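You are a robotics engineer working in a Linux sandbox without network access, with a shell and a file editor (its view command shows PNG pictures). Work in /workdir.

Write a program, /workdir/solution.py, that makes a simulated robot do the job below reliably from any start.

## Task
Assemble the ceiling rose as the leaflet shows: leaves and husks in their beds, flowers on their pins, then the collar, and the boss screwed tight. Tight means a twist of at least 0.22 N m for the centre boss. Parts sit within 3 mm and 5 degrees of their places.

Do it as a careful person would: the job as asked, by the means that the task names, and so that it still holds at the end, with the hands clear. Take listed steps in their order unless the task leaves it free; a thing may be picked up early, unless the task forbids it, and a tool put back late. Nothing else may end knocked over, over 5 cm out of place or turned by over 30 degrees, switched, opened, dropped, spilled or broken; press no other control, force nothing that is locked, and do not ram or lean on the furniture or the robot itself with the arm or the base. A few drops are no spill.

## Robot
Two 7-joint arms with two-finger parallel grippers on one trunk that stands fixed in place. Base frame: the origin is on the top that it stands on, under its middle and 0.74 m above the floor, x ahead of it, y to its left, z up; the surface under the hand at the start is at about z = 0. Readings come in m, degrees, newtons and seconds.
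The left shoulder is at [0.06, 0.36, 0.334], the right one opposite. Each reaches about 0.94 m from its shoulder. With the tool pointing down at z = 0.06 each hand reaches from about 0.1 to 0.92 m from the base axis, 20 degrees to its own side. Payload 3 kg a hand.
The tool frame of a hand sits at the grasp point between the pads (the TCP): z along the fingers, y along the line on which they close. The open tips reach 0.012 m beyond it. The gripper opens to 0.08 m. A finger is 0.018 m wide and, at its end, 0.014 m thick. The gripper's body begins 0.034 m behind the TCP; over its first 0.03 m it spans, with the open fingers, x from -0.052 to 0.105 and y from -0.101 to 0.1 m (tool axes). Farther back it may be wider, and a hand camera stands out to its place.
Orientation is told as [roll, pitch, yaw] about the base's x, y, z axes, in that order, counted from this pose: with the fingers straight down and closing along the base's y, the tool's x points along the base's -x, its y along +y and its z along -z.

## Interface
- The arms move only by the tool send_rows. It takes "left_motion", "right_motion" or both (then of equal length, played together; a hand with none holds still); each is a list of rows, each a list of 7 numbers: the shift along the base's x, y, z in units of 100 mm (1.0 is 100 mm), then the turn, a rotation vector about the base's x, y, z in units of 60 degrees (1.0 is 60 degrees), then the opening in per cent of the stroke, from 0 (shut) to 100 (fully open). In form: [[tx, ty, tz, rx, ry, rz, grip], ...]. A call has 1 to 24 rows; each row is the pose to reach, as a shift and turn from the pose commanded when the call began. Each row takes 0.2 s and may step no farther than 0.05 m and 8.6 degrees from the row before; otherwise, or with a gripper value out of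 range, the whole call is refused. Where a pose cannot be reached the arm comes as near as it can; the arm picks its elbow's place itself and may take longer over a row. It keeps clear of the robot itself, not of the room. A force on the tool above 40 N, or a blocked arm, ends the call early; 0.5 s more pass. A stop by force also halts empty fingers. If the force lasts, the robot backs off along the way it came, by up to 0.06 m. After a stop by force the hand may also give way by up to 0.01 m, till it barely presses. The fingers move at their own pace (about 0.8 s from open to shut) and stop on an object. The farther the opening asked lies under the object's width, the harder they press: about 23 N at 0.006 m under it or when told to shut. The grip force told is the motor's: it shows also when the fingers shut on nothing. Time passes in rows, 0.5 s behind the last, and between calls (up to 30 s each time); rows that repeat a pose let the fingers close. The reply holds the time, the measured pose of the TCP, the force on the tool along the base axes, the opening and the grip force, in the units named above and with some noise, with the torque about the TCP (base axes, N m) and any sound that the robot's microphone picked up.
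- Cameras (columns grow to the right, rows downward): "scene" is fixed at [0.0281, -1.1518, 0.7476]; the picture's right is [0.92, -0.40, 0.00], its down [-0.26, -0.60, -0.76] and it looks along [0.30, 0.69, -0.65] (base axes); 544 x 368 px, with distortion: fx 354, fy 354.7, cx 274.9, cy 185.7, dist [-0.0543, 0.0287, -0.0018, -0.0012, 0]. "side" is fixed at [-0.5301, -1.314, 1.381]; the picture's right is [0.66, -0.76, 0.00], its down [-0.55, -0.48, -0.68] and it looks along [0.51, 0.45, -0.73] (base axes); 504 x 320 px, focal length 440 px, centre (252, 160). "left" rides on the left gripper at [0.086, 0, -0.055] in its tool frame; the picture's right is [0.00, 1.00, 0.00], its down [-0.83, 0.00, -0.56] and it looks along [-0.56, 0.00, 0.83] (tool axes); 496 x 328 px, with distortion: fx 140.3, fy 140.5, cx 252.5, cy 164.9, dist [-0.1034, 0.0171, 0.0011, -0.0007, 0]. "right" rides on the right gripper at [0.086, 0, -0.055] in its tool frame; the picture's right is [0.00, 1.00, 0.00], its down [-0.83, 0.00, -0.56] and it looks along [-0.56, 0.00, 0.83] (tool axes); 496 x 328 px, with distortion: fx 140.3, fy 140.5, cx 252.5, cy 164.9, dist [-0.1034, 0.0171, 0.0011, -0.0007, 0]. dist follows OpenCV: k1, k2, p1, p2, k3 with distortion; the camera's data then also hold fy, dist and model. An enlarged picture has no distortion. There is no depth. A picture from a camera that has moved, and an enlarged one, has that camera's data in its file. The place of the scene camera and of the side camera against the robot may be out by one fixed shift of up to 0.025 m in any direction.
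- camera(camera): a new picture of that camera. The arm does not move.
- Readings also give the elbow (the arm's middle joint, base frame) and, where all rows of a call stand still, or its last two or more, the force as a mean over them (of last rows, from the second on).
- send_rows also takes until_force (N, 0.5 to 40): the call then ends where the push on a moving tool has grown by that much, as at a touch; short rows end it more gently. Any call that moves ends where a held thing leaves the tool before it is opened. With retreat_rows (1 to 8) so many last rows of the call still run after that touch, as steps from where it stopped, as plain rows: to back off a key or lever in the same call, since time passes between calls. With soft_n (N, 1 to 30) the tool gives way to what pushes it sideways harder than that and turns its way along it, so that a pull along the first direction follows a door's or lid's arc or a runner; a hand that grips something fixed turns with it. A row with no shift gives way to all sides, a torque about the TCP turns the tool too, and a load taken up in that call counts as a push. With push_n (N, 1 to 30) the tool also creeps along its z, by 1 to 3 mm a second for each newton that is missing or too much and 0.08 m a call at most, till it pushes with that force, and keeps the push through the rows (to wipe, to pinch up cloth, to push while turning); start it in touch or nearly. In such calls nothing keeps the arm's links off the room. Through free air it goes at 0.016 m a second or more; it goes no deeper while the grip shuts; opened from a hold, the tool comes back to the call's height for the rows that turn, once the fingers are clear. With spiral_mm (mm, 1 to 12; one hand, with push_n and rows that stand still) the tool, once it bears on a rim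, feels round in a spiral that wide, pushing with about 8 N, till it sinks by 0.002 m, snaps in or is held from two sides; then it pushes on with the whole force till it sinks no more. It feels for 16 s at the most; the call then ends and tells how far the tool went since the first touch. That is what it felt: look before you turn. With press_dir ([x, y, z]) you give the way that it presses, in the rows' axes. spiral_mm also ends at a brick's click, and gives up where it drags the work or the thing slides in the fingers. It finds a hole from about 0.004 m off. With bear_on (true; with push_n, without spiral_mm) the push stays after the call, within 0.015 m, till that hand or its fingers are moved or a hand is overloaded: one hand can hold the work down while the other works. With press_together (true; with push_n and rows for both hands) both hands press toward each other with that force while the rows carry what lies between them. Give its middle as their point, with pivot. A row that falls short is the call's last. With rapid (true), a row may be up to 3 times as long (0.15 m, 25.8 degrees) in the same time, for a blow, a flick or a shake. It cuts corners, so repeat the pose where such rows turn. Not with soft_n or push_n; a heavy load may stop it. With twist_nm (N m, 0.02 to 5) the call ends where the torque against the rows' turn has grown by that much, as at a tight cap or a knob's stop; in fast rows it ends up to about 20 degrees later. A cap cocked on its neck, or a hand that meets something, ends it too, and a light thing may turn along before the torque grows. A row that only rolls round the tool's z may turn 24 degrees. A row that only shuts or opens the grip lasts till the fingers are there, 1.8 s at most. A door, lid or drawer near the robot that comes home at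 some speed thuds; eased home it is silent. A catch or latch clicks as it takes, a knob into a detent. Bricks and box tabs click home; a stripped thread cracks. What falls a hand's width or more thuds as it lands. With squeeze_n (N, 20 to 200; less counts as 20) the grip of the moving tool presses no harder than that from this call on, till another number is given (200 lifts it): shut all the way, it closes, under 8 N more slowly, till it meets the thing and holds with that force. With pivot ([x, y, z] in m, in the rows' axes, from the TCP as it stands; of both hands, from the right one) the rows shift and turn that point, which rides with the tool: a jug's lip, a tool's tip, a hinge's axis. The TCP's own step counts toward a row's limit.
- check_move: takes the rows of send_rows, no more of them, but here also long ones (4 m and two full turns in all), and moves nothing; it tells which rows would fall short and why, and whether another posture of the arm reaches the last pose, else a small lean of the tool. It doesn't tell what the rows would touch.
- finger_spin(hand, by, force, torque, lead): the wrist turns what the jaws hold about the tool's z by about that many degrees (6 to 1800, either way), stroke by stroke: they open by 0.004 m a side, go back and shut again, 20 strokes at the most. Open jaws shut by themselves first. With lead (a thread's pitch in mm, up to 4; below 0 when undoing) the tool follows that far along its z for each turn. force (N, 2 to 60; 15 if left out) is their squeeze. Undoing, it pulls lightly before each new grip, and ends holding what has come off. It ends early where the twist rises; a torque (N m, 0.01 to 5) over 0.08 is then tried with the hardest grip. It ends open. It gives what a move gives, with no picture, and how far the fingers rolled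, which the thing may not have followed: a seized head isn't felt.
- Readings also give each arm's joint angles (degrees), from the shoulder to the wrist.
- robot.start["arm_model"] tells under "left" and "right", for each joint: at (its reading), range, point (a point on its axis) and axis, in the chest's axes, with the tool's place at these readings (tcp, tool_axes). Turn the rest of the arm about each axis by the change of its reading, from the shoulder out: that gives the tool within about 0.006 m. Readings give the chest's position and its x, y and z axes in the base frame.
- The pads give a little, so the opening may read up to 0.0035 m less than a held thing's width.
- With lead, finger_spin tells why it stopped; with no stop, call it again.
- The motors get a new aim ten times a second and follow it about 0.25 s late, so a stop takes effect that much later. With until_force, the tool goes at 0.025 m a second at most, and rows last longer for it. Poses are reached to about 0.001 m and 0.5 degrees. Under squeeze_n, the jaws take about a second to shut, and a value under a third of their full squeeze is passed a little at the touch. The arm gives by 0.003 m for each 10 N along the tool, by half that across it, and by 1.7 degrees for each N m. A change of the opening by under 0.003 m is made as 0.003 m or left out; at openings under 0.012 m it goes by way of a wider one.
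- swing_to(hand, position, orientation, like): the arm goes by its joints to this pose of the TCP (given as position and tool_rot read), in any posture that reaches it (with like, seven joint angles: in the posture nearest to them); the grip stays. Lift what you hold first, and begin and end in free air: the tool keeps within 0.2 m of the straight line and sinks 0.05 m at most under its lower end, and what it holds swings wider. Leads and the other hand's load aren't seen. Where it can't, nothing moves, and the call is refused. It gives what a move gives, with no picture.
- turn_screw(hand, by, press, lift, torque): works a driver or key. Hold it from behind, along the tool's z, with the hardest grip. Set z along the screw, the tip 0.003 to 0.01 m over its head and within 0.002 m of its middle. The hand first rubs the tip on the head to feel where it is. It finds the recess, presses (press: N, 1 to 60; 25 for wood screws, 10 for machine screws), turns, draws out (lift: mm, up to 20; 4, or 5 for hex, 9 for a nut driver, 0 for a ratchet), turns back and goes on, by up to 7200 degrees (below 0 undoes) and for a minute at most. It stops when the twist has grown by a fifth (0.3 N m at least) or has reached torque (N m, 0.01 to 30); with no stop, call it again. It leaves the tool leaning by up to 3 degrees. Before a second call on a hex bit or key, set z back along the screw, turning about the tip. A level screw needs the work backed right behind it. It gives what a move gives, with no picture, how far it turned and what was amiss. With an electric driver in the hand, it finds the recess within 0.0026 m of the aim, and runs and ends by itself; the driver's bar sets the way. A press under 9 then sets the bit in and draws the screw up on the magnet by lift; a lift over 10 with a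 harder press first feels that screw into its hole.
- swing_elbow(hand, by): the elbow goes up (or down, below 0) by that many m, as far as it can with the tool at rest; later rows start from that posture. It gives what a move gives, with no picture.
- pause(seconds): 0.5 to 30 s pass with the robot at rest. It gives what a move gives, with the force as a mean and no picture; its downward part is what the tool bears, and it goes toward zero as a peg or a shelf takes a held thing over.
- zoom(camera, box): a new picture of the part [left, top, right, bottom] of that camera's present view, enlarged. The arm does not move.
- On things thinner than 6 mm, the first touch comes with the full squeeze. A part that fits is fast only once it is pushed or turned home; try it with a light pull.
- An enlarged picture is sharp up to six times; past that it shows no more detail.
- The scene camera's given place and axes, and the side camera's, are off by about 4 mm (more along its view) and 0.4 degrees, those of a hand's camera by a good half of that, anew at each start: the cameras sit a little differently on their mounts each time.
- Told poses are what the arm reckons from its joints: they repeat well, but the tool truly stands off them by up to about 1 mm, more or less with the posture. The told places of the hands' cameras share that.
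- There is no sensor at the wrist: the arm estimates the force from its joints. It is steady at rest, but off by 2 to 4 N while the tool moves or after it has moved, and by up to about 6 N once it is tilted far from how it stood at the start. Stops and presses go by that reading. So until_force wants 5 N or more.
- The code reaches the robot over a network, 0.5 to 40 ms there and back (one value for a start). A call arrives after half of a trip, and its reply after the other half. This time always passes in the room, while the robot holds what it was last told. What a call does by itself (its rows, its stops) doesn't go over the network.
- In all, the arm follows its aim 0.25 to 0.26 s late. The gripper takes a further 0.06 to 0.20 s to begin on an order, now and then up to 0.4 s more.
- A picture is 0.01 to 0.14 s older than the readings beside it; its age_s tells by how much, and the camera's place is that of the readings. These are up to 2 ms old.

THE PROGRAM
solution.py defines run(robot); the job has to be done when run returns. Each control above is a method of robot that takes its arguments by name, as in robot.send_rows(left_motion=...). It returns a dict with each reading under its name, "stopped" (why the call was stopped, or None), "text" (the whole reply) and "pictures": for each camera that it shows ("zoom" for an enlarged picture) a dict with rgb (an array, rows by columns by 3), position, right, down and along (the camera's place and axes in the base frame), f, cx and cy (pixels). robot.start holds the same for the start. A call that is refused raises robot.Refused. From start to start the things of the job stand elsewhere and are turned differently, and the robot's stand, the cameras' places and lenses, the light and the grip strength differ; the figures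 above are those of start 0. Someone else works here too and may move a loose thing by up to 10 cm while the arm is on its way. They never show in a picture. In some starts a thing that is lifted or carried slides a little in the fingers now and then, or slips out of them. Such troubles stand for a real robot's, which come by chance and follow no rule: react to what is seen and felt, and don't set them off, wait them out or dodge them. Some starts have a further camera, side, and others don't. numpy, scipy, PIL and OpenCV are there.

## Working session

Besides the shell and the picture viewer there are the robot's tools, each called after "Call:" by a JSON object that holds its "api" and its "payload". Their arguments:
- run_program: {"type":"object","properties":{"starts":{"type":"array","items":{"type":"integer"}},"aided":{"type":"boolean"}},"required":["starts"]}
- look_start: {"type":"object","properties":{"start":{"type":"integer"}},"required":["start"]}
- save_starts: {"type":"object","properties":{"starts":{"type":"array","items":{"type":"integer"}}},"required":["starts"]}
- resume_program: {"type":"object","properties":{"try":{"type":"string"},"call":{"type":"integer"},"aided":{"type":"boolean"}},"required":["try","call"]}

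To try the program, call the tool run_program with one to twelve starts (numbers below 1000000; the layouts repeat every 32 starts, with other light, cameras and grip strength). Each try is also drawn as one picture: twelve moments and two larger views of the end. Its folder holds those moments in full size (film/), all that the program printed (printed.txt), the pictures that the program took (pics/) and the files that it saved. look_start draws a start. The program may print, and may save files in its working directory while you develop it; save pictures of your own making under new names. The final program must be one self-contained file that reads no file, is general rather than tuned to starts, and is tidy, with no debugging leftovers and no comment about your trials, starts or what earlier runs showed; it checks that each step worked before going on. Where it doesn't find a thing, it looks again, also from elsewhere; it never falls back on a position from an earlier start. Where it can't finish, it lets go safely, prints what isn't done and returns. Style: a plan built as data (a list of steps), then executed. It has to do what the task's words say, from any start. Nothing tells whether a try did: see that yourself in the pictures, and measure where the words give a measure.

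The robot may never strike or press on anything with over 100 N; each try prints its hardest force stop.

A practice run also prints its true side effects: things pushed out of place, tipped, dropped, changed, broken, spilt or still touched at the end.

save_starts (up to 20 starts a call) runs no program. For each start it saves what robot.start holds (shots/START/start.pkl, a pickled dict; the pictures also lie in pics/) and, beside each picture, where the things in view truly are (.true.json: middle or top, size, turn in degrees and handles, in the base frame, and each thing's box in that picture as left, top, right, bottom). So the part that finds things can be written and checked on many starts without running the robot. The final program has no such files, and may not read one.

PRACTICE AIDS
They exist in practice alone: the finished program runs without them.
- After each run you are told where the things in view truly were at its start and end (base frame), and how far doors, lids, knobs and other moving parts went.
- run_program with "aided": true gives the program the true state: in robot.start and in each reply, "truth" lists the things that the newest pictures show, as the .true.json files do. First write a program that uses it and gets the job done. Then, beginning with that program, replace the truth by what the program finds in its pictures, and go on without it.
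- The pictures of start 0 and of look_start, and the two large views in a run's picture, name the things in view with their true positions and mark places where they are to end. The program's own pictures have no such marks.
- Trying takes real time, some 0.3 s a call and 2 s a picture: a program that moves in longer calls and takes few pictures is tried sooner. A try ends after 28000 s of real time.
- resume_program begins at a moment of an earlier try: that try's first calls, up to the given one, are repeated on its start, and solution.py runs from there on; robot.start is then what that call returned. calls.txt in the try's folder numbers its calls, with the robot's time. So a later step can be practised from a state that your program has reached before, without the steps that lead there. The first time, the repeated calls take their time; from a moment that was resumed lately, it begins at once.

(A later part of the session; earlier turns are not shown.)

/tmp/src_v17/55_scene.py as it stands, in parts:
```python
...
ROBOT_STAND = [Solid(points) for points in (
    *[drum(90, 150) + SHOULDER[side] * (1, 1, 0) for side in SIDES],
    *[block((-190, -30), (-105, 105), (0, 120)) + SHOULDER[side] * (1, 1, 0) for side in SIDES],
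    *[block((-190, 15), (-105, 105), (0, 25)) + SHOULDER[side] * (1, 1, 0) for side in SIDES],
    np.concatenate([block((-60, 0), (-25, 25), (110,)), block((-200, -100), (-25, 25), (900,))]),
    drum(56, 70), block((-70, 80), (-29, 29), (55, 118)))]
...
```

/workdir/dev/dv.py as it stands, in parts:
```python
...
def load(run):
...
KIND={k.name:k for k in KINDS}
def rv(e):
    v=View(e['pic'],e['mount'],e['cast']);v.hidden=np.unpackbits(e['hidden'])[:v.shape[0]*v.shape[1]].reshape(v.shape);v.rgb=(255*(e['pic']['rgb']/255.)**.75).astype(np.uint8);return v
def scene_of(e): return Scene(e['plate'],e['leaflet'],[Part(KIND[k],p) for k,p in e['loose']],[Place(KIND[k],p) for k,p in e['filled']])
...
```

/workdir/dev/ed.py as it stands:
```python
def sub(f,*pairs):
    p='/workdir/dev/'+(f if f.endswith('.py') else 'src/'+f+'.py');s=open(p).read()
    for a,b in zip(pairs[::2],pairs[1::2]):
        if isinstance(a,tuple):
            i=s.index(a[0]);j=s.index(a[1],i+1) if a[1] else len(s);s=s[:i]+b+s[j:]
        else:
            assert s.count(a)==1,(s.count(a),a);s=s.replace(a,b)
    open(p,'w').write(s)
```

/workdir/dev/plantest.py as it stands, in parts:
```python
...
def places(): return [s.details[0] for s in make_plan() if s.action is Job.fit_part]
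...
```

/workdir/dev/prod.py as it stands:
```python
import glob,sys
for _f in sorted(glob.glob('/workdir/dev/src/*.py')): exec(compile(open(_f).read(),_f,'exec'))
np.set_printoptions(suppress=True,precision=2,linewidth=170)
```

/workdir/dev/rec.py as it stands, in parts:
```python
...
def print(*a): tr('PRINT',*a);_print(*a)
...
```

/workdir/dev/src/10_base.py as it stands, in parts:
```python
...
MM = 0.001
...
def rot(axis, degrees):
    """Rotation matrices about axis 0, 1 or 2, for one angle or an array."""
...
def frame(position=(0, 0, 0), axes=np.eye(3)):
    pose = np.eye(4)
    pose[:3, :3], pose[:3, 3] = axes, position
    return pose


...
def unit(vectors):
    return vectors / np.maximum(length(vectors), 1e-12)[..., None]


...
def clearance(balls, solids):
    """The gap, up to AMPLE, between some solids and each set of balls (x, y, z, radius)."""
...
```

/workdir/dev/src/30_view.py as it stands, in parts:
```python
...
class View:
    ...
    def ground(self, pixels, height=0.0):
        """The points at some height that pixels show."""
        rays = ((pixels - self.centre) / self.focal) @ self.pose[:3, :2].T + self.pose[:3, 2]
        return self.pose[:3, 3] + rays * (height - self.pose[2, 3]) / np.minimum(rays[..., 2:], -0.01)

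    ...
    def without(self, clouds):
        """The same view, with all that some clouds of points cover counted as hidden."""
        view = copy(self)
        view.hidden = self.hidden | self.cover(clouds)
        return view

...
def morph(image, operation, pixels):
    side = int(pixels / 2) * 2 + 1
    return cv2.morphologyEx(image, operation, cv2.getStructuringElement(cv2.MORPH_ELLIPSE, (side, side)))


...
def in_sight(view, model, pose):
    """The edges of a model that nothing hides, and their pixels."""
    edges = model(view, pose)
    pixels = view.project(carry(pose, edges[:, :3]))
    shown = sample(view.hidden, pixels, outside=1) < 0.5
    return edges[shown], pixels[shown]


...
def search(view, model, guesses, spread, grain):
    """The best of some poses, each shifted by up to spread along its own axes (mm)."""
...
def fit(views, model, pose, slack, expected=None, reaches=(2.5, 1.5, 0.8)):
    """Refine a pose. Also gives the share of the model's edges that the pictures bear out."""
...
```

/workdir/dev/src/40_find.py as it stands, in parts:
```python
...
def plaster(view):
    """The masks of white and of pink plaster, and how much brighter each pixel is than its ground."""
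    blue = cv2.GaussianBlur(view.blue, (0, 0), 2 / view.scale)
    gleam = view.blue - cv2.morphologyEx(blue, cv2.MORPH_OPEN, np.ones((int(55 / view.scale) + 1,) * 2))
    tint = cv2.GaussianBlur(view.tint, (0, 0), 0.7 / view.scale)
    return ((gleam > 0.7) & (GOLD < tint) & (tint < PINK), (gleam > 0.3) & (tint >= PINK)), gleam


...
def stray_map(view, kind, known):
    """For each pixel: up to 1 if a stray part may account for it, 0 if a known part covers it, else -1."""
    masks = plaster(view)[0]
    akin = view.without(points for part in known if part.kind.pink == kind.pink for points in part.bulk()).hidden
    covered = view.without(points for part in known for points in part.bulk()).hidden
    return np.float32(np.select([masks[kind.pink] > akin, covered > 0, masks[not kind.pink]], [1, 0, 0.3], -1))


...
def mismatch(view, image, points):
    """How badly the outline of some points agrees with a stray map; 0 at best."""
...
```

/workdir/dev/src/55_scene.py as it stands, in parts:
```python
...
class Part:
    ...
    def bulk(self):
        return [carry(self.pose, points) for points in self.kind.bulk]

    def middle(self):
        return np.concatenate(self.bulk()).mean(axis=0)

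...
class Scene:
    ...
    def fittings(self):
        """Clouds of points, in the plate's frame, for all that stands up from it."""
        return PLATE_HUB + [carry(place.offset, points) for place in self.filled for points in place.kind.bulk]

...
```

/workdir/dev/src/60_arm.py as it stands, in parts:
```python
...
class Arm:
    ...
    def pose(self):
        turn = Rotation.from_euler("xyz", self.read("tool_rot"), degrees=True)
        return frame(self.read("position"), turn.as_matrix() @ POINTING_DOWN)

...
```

View /workdir/view/a.png

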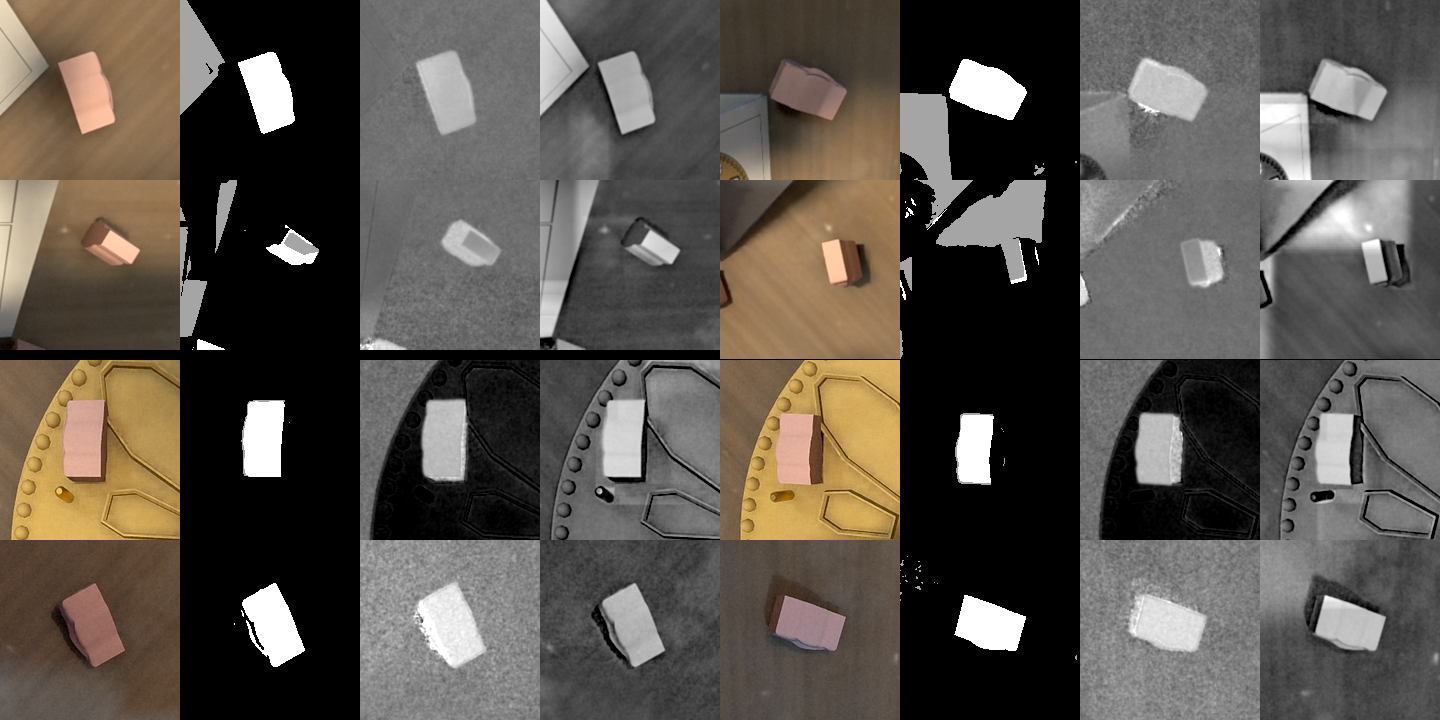

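```bash
cd /workdir/dev; export OMP_NUM_THREADS=1; python - <<'E'
from ed import sub
sub('20_shapes','''        return frame((0, 0, 2 * self.waist * MM), rot(0, 180))
''','''        return frame((0, 0, 2 * self.waist * MM), rot(0, 180))

    @cached_property
    def corners(self):
        """The corners of its hull, from its middle."""
        points = self.surface.reshape(-1, 3)
        return points[ConvexHull(points).vertices] - (0, 0, self.waist * MM)

    def settled(self, ups):
        """Which of its directions point up in the end, if it is set down with the given ones up."""
        for stride in np.geomspace(0.08, 0.004, 120):
            foot = self.corners[(ups @ self.corners.T).argmin(axis=-1)]
            ups = unit(ups + stride * unit(np.cross(ups, np.cross(foot, ups))))
        return ups
''')
sub('40_find',('def plaster(view)','def plaster_patches'),'''def plaster(view):
    """The masks of the tints of white and of pink plaster, and how much brighter each pixel is than its ground."""
    blue = cv2.GaussianBlur(view.blue, (0, 0), 2 / view.scale)
    gleam = view.blue - cv2.morphologyEx(blue, cv2.MORPH_OPEN, np.ones((int(55 / view.scale) + 1,) * 2))
    tint = cv2.GaussianBlur(view.tint, (0, 0), 0.7 / view.scale)
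    return ((gleam > 0.7) & (GOLD < tint) & (tint < PINK), tint >= PINK), gleam


''',('def stray_map','def rough_poses'),'''def stray_map(view, kind, known):
    """For each pixel: up to 1 if a stray part may account for it, 0 if a known part covers it, else -1."""
    masks, gleam = plaster(view)
    akin = view.without(points for part in known if part.kind.pink == kind.pink for points in part.bulk()).hidden
    covered = view.without(points for part in known for points in part.bulk()).hidden
    return np.float32(np.select([masks[kind.pink] > akin, covered > 0, masks[not kind.pink]],
                                [np.clip(2 * gleam, 0.1, 1), 0, 0.1], -1))


''','''        found.append((scores.max(), frame(places[scores.argmax()] - axes[:, 2] * kind.waist * MM, axes)))
''','''        square = not (lean % 90 or roll % 90)
        found.append((scores.max() * (1 + 0.15 * square),
                      frame(places[scores.argmax()] - axes[:, 2] * kind.waist * MM, axes)))
''','morph(np.uint8(image > 0), cv2.MORPH_OPEN, 5 / view.scale))[1]','morph(np.uint8(image > 0.8), cv2.MORPH_OPEN, 5 / view.scale))[1]',
('        sunk = max(','    merit, pose = max'),'''        sunk = max(-points[:, 2].min() / MM - 2, 0)
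        propped = (pose[2, 3] + (kind.corners @ kind.settled(pose[2, :3])).min()) / MM + kind.waist * pose[2, 2]
        found.append((share - 0.04 * sunk - 0.03 * np.clip(propped - 1, 0, 3)
                      - np.mean([mismatch(*seen, points) for seen in zip(views, maps)]), pose))
''')
sub('55_scene','''        return -0.65 < pose[1, 3] - self.plate[1, 3] < 0.58
''','''        beside_robot = pose[0, 3] > 0 and clearance(np.array([[*pose[:2, 3], 0.02, 0]]), ROBOT_STAND) > 0
        return beside_robot and -0.65 < pose[1, 3] - self.plate[1, 3] < 0.58
''')
E
(python t20.py b 20 13 17 > /tmp/t20.txt 2>&1 &); python t20.py a 19 22; sleep 60; cat /tmp/t20.txt
```

```text
19 2 [('flower', 0.67), ('boss', 0.52), ('leaf', 0.24)] [497. -49.  18.] 50 low 0.0 [(array([497., -48.,  16.]), 49)] [112. 108.] 6s
19 2 [('boss', 0.73), ('flower', -0.03), ('leaf', -0.19)] [ 297. -199.   19.] 85 low 0.0 [] [10. inf] 6s
19 3 [('leaf', 0.76), ('boss', -0.05), ('flower', -0.23)] [285. -95.  44.] 15 low 20.8 [] [21. 26. 20.] 8s
19 3 [('husk', 0.65), ('collar', -0.19)] [323. -69.  35.] 60 low 19.9 [(array([323., -66.,  36.]), 90)] [ 32. 127.  46.] 7s
19 2 [('flower', 0.78), ('boss', -0.01), ('leaf', -0.09)] [ 147. -583.   17.] 90 low 0.0 [(array([ 147., -584.,   15.]), 90)] [inf inf] 6s
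19 2 [('husk', 0.86), ('collar', -0.51)] [ 227. -421.   16.] 91 low 0.0 [(array([ 227., -422.,   17.]), 92)] [inf inf] 5s
19 2 [('husk', 0.56), ('collar', -0.71)] [ 487. -216.    9.] 87 low 0.0 [] [inf 32.] 5s
22 3 [('leaf', 0.67), ('boss', -0.16), ('flower', -0.4)] [390. -15.  35.] 165 low 22.5 [(array([389., -15.,  36.]), 180)] [10.  5.  6.] 8s
22 3 [('flower', 0.06), ('leaf', -0.32), ('boss', -0.48)] [ 387. -128.   39.] 84 low 21.9 [] [inf 11.  5.] 7s
22 3 [('flower', 0.7), ('boss', -0.03), ('leaf', -0.1)] [ 286. -146.   31.] 170 low 20.2 [(array([ 288., -146.,   32.]), 171)] [7. 3. 4.] 7s
22 3 [('husk', 0.62), ('collar', -0.36)] [ 383. -220.   32.] 115 low 15.9 [(array([ 385., -221.,   32.]), 90)] [inf inf inf] 7s
22 [ 237. -214.   20.] False no views [ 3. 26.]
22 2 [('husk', 0.73), ('collar', -1.03)] [ 177. -524.    8.] 89 low 0.0 [(array([ 177., -525.,    8.]), 90)] [inf inf] 5s
22 2 [('husk', 0.69), ('collar', -0.68)] [ 451. -429.    8.] 89 low 0.0 [] [inf inf] 5s
22 2 [('husk', 0.93), ('collar', -1.28)] [ 385. -428.   19.] 89 low 0.0 [(array([ 384., -428.,   19.]), 90)] [36. 11.] 5s
20 3 [('leaf', 0.77), ('boss', -0.2), ('flower', -0.26)] [266. 180.  35.] 2 low 25.3 [(array([266., 179.,  36.]), 0)] [34. 17. 14.] 9s
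20 3 [('husk', 0.72), ('collar', -0.54)] [342. 136.  32.] 0 low 21.3 [(array([342., 135.,  33.]), 0)] [23. 15. 12.] 7s
20 2 [('boss', 0.64), ('leaf', 0.23), ('flower', 0.01)] [ 301. -172.   19.] 113 low 0.0 [] [96. inf] 6s
20 2 [('husk', 0.72), ('collar', -0.49)] [ 197. -306.    9.] 84 low 0.0 [] [inf inf] 6s
20 2 [('husk', 0.82), ('collar', -0.67)] [498. -75.  12.] 86 low 0.0 [(array([498., -75.,   8.]), 90)] [inf inf] 6s
13 3 [('flower', 0.7), ('boss', 0.19), ('leaf', 0.16)] [462.  99.  32.] 13 low 20.5 [(array([461.,  99.,  33.]), 12)] [92. 66. 24.] 8s
13 3 [('leaf', 0.7), ('boss', -0.18), ('flower', -0.28)] [268.   9.  30.] 6 low 15.7 [] [30. 26. 26.] 8s
13 3 [('husk', 0.72), ('collar', -0.42)] [220.  57.  29.] 92 low 21.2 [] [inf 13. 34.] 7s
13 3 [('husk', -0.05), ('collar', -0.43)] [ 121. -341.   21.] 81 low 0.0 [] [ 5.  9. inf] 7s
13 2 [('husk', 0.88), ('collar', -0.59)] [ 160. -165.    8.] 89 low 0.0 [(array([ 160., -165.,    8.]), 90)] [inf inf] 5s
13 3 [('flower', 0.35), ('leaf', -0.08), ('boss', -0.09)] [ 160. -300.   17.] 111 low 0.0 [(array([ 161., -303.,    8.]), 90)] [26. 33. 30.] 8s
17 3 [('leaf', 0.81), ('boss', -0.2), ('flower', -0.24)] [442.  73.  35.] 5 low 24.4 [] [30. 20. 13.] 8s
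17 3 [('flower', 0.69), ('leaf', -0.02), ('boss', -0.02)] [265. 108.  34.] 2 low 25.3 [(array([265., 109.,  34.]), 0)] [90. 35. 39.] 8s
17 3 [('husk', 0.77), ('collar', -0.24)] [294.  72.  38.] 96 low 22.1 [(array([294.,  73.,  34.]), 90)] [inf inf inf] 7s
17 [251. -32.  20.] False no views [ 7. 62.]
17 2 [('boss', 0.67), ('flower', -0.06), ('leaf', -0.22)] [ 230. -247.   19.] 114 low 0.0 [] [26. 26.] 6s
```

```bash
cd /workdir/dev; grep -n "PRINT" ../runs/017_start44/trace.txt; grep -n -B14 -A12 "does not sit right" ../runs/017_start44/trace.txt | cut -c1-200; cat show.py
```

```text
34:206s #143 PRINT fit leaf 3: the left arm finds no free way
41:208s #150 PRINT fit leaf 3: the left arm finds no free way
54:244s #177 PRINT fit leaf 3: the left arm finds no free way
61:245s #184 PRINT fit leaf 3: the left arm finds no free way
228:876s #595 PRINT fit flower 4: a flower does not sit right
259:995s #675 PRINT fit flower 6: the plate is not where it was
214-829s #564 == flower left [112.2 -30.7] -> [273.7  86.7  21.5] pitch -30  cost 11.8
215-838s #568  part p109 [ 0.1 -0.8  0.8]
216-847s #573  lower True [-0.8  0.1  0.2] F [-0.7 -0.2  0.2]
217-848s #574  shut 30.099999999999998 25.4
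218-854s #578  plate p110 [0.9 0.7 0.  0.2]
219-854s #579  load p111 True [-1.5 -0.4  0.7 -2.6  0.9 -4.9] gap 29.9
220-861s #583  lower True [0.4 0.  0.8] F [0.9 0.4 3. ]
221-861s #584  load p112 True [ 0.  -0.2 -0.2  1.3  0.   2.2] gap 30.099999999999998
222-868s #589  plate p113 [0.2 0.4 0.  0. ]
223-868s #589  SEATED flower p113 [-0.3  0.1  5.7] WRONG
224-874s #592  plate p114 [-0.8 -2.2  0.  -0. ]
225-874s #592  SEATED flower p114 [0.1 0.8 5.2] WRONG
226-876s #595  plate p115 [ 0.2  1.1  0.  -0.1]
227-876s #595  SEATED flower p115 [0.  0.1 5.6] WRONG
228:876s #595 PRINT fit flower 4: a flower does not sit right
229-876s #595 == flower right [274.4  86.9] -> [274.4  86.8  21.5] pitch 0  cost 3.1
230-883s #599  part p116 [-0.8  0.  -0.3]
231-891s #604  lower True [0.5 0.6 0.7] F [-0.8  0.2 -0.3]
232-892s #605  shut 31.099999999999998 25.0
233-898s #609  plate p117 [-0.7 -0.2 -0.   0. ]
234-898s #610  load p118 True [-1.5  1.2  0.3  0.   0.9  8.9] gap 30.099999999999998
235-905s #614  lower True [ 0.2 -0.2  0.5] F [-0.4 -1.2  3.2]
236-905s #615  load p119 True [-0.2 -0.4 -0.1 -0.   0.2 -0.2] gap 30.099999999999998
237-911s #619  plate p120 [ 0.1 -0.1 -0.   0. ]
238-911s #619  SEATED flower p120 [ 0.7 -0.1  0.5] 
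239-911s #619 == flower left [ 328.3 -119. ] -> [396.9  79.9  21.5] pitch 0  cost 4.5
240-919s #623  part p121 [ 0.9 -1.4  0.2]
# show.py RUN idx... : recorded pictures with the state after each drawn in
from dv import *
ims=[];lab=[]
for a in sys.argv[1:]:
    if '_' in a: run=a;L=load(a);continue
    i=int(a);e=L[i];v=rv(e);n=L[min(i+1,len(L)-1)]
    if e['tag'].startswith('note_load'):
        ld=Part(KIND[e['load'][0]],e['load'][1]);p=find_in_hand(v,e['tool'],ld,e['gap'])
        overlay(v,partial(part_edges,ld.kind),e['tool']@(ld.pose if p is None else p))
    elif e['tag'].startswith('seat'):
        overlay(v,partial(plate_edges,scene_of(e).fittings()),n['plate'])
    ims.append(v.rgb);lab.append(f"{run}:{i} {e['tag']} #{e['n']}")
mont(ims,3,'a',lab)
```

```bash
cd /workdir/dev; export OMP_NUM_THREADS=1; sed -n 250,300p ../runs/017_start44/trace.txt | cut -c1-160; cat > t25.py <<'E'
# plate shares in the seat/check pictures
from dv import *
for run in sys.argv[1:]:
    L=load(run);out=[]
    for i,e in enumerate(L):
        if e['tag'].startswith(('seat','screw')):
            v=rv(e);sc=scene_of(e)
            if e['load']: v=v.without(Part(KIND[e['load'][0]],e['tool']@e['load'][1]).bulk())
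            m=partial(plate_edges,sc.fittings());p=search(v,m,[sc.plate],(3,3,0),1.5);p,s=fit([v],m,p,(3,3,0,0,0,.15),sc.plate,reaches=(1.5,1,.8));out.append((round(float(s),2),i,len(in_sight(v,m,p)[0])))
    print(run,sorted(out)[:5])
E
python t25.py 017_start{44,39,48,57,59}
```

```text
950s #644 == flower left [ 352.2 -305.2] -> [465.  182.6  21.5] pitch 0  cost 3.7
954s #647  part p126 [-1.9  0.1 -0.4]
962s #652  lower True [-0.1 -0.5  0.2] F [-1.  -0.5  0.5]
963s #653  shut 30.099999999999998 25.6
970s #657  plate p127 [-0.   0.1 -0.   0.1]
970s #658  load p128 True [ 0.5  0.8  0.2 -0.1 -0.7 -8.4] gap 30.099999999999998
975s #662 send_rows stopped in row 12 (left hand): the force on the tool changed by as much as was asked; the comma []
978s #662  lower False [ 0.3 -0.1  0.9] F [ 0.4 -1.5 -1.5]
978s #663  load p129 True [ 0.5 -0.2  0.1 -0.  -0.3 -0.1] gap 30.099999999999998
995s #675 PRINT fit flower 6: the plate is not where it was
998s #678  plate p133 [-1.  -0.5  0.  -0. ]
998s #678  SEATED leaf p133 [-0.5  0.5  0.1] 
998s #678  plate p133 [ 0. -0.  0. -0.]
998s #678  SEATED leaf p133 [-0.4 -1.1  0.1] 
998s #678  plate p133 [-0.  0.  0. -0.]
998s #678  SEATED leaf p133 [-0.7  0.8 -0.1] 
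998s #678  plate p133 [-0. -0.  0. -0.]
998s #678  SEATED leaf p133 [-0.2  0.5  0.4] 
998s #678  plate p133 [ 0.  0.  0. -0.]
998s #678  SEATED leaf p133 [ 0.2 -0.7  0. ] 
998s #678  plate p133 [-0. -0.  0. -0.]
998s #678  SEATED leaf p133 [ 0.5 -1.   0.1] 
998s #678  plate p133 [ 0. -0.  0. -0.]
998s #678  SEATED husk p133 [-1.7  0.4 -0.2] 
998s #678  plate p133 [-0.  0.  0. -0.]
998s #678  SEATED husk p133 [-1.  -0.4 -2.3] 
998s #678  plate p133 [ 0.  0.  0. -0.]
998s #678  SEATED husk p133 [-1.8  1.1 -1. ] 
998s #678  plate p133 [-0. -0.  0. -0.]
998s #678  SEATED husk p133 [-0.1  0.6  0.2] 
998s #678  plate p133 [ 0. -0.  0. -0.]
998s #678  SEATED husk p133 [-0.7 -0.3 -1.1] 
998s #678  plate p133 [-0.  0.  0. -0.]
998s #678  SEATED husk p133 [-1.  -0.4  0.7] 
998s #678  plate p133 [-0.  0.  0. -0.]
998s #678  SEATED flower p133 [ 0.1 -0.5 -1.9] 
998s #678  plate p133 [ 0.  0.  0. -0.]
998s #678  SEATED flower p133 [ 0.2 -0.5 -2. ] 
998s #678  plate p133 [ 0. -0.  0. -0.]
998s #678  SEATED flower p133 [ 0.8 -1.2 -0.3] 
998s #678  plate p133 [-0.  0.  0. -0.]
998s #678  SEATED flower p133 [ 0.8 -0.4 -1. ] 
998s #678  plate p133 [-0. -0.  0. -0.]
998s #678  SEATED flower p133 [-0.6 -0.2 -3. ] 
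998s #678  plate p133 [ 0.  0.  0. -0.]
998s #678  SEATED flower p133 [-0.4 -0.7  1.4] 
998s #678 == collar right [ 512.7 -186.4] -> [341.  189.5  41.5] pitch 0  cost 2.6
1007s #682  part p134 [-1.2  0.1 -0.2]
1017s #687  lower True [-0.1 -0.  -0.2] F [-0.9  0.4 -1.1]
1018s #688  shut 38.199999999999996 24.9
1024s #692  plate p135 [ 0.2 -0.4 -0.  -0. ]
017_start44 [(0.52, 130, 166), (0.69, 103, 170), (0.69, 113, 131), (0.7, 110, 148), (0.72, 69, 318)]
017_start39 [(0.59, 107, 141), (0.68, 130, 212), (0.7, 131, 270), (0.72, 89, 167), (0.73, 84, 290)]
017_start48 [(0.65, 95, 130), (0.69, 127, 230), (0.71, 128, 278), (0.73, 92, 154), (0.74, 58, 359)]
017_start57 [(0.77, 131, 240), (0.77, 135, 239), (0.78, 89, 301), (0.78, 134, 241), (0.8, 92, 282)]
017_start59 [(0.74, 98, 201), (0.75, 88, 303), (0.75, 101, 174), (0.76, 124, 93), (0.76, 130, 246)]
```

```bash
cd /workdir/runs; grep -h -B3 -A3 "slipped" 01[67]_start*/trace.txt | cut -c1-260 | head -60; grep -h "finger_spin" 017_start{39,44}/trace.txt | cut -c1-400
```

```text
207s #135  lower True [-0.1  0.4 -0.4] F [-0.9  0.2  0.8]
208s #136  shut 36.5 34.2
208s #137 send_rows stopped in row 7 (right hand): the held thing left the tool; the commanded pose is now the meas []
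210s #137 PRINT fit leaf 3: a leaf has slipped out of the fingers
216s #141 == leaf right [140.5 147.6] -> [284.1  25.8  21.5] pitch 0  cost 4.7
223s #145  part p36 [2.1 0.4 0.2]
231s #150  lower True [-0.2 -0.1  0.3] F [-0.8 -1.8  1.1]
233s #151  shut 36.7 33.9
233s #152 send_rows stopped in row 6 (right hand): the held thing left the tool; the commanded pose is now the meas []
234s #152 PRINT fit leaf 3: a leaf has slipped out of the fingers
240s #156 == leaf right [144.  151.5] -> [284.1  25.8  21.5] pitch 0  cost 4.7
247s #160  part p38 [2.1 0.4 0.1]
255s #165  lower True [-0.2 -0.3 -0.5] F [1.3 0.1 0.4]
--
404s #258  lower True [-0.5  0.   0.2] F [-0.9 -0.4  0.3]
405s #259  shut 36.7 33.8
405s #260 send_rows stopped in row 6 (right hand): the held thing left the tool; the commanded pose is now the meas []
407s #260 PRINT fit leaf 6: a leaf has slipped out of the fingers
413s #264 == leaf right [391.9 264.6] -> [425.3 -55.8  21.5] pitch 0  cost 4.1
420s #268  part p57 [-1.1 -1.5 -0.1]
428s #273  lower True [-0.1  0.3 -0.5] F [0.2 0.4 0.8]
--
692s #459  lower True [-0.8 -0.2 -0.3] F [0.1 0.1 0.9]
693s #460  shut 30.0 39.2
696s #462 swing_to stopped (right hand): the held thing left the tool; the commanded pose is now the measured one ['heard: thud', 'stopped (right hand): the held thing left the tool; the commanded pose is now the measured one']
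697s #462 PRINT fit flower 1: a flower has slipped out of the fingers
701s #465 == flower right [ 467.9 -486. ] -> [ 396.2 -158.4   21.5] pitch 0  cost 4.4
705s #468  part p95 [ 1.6 -0.7 -1.6]
714s #473  lower True [ 1.1 -0.1  0.1] F [ 0.3 -0.8  0.1]
971s #627 finger_spin None ['fingers rolled: 1060.0', 'strokes: 7']
1037s #628 finger_spin None ['fingers rolled: 900.0', 'strokes: 6']
1100s #629 finger_spin the twist at the wrist rose to the torque asked for ['fingers rolled: 209.0', 'strokes: 5', 'stopped: the twist at the wrist rose to the torque asked for']
1083s #735 finger_spin None ['fingers rolled: 1080.0', 'strokes: 7']
1148s #736 finger_spin None ['fingers rolled: 900.0', 'strokes: 6']
1210s #737 finger_spin the twist at the wrist rose to the torque asked for ['fingers rolled: 184.0', 'strokes: 4', 'stopped: the twist at the wrist rose to the torque asked for']
```

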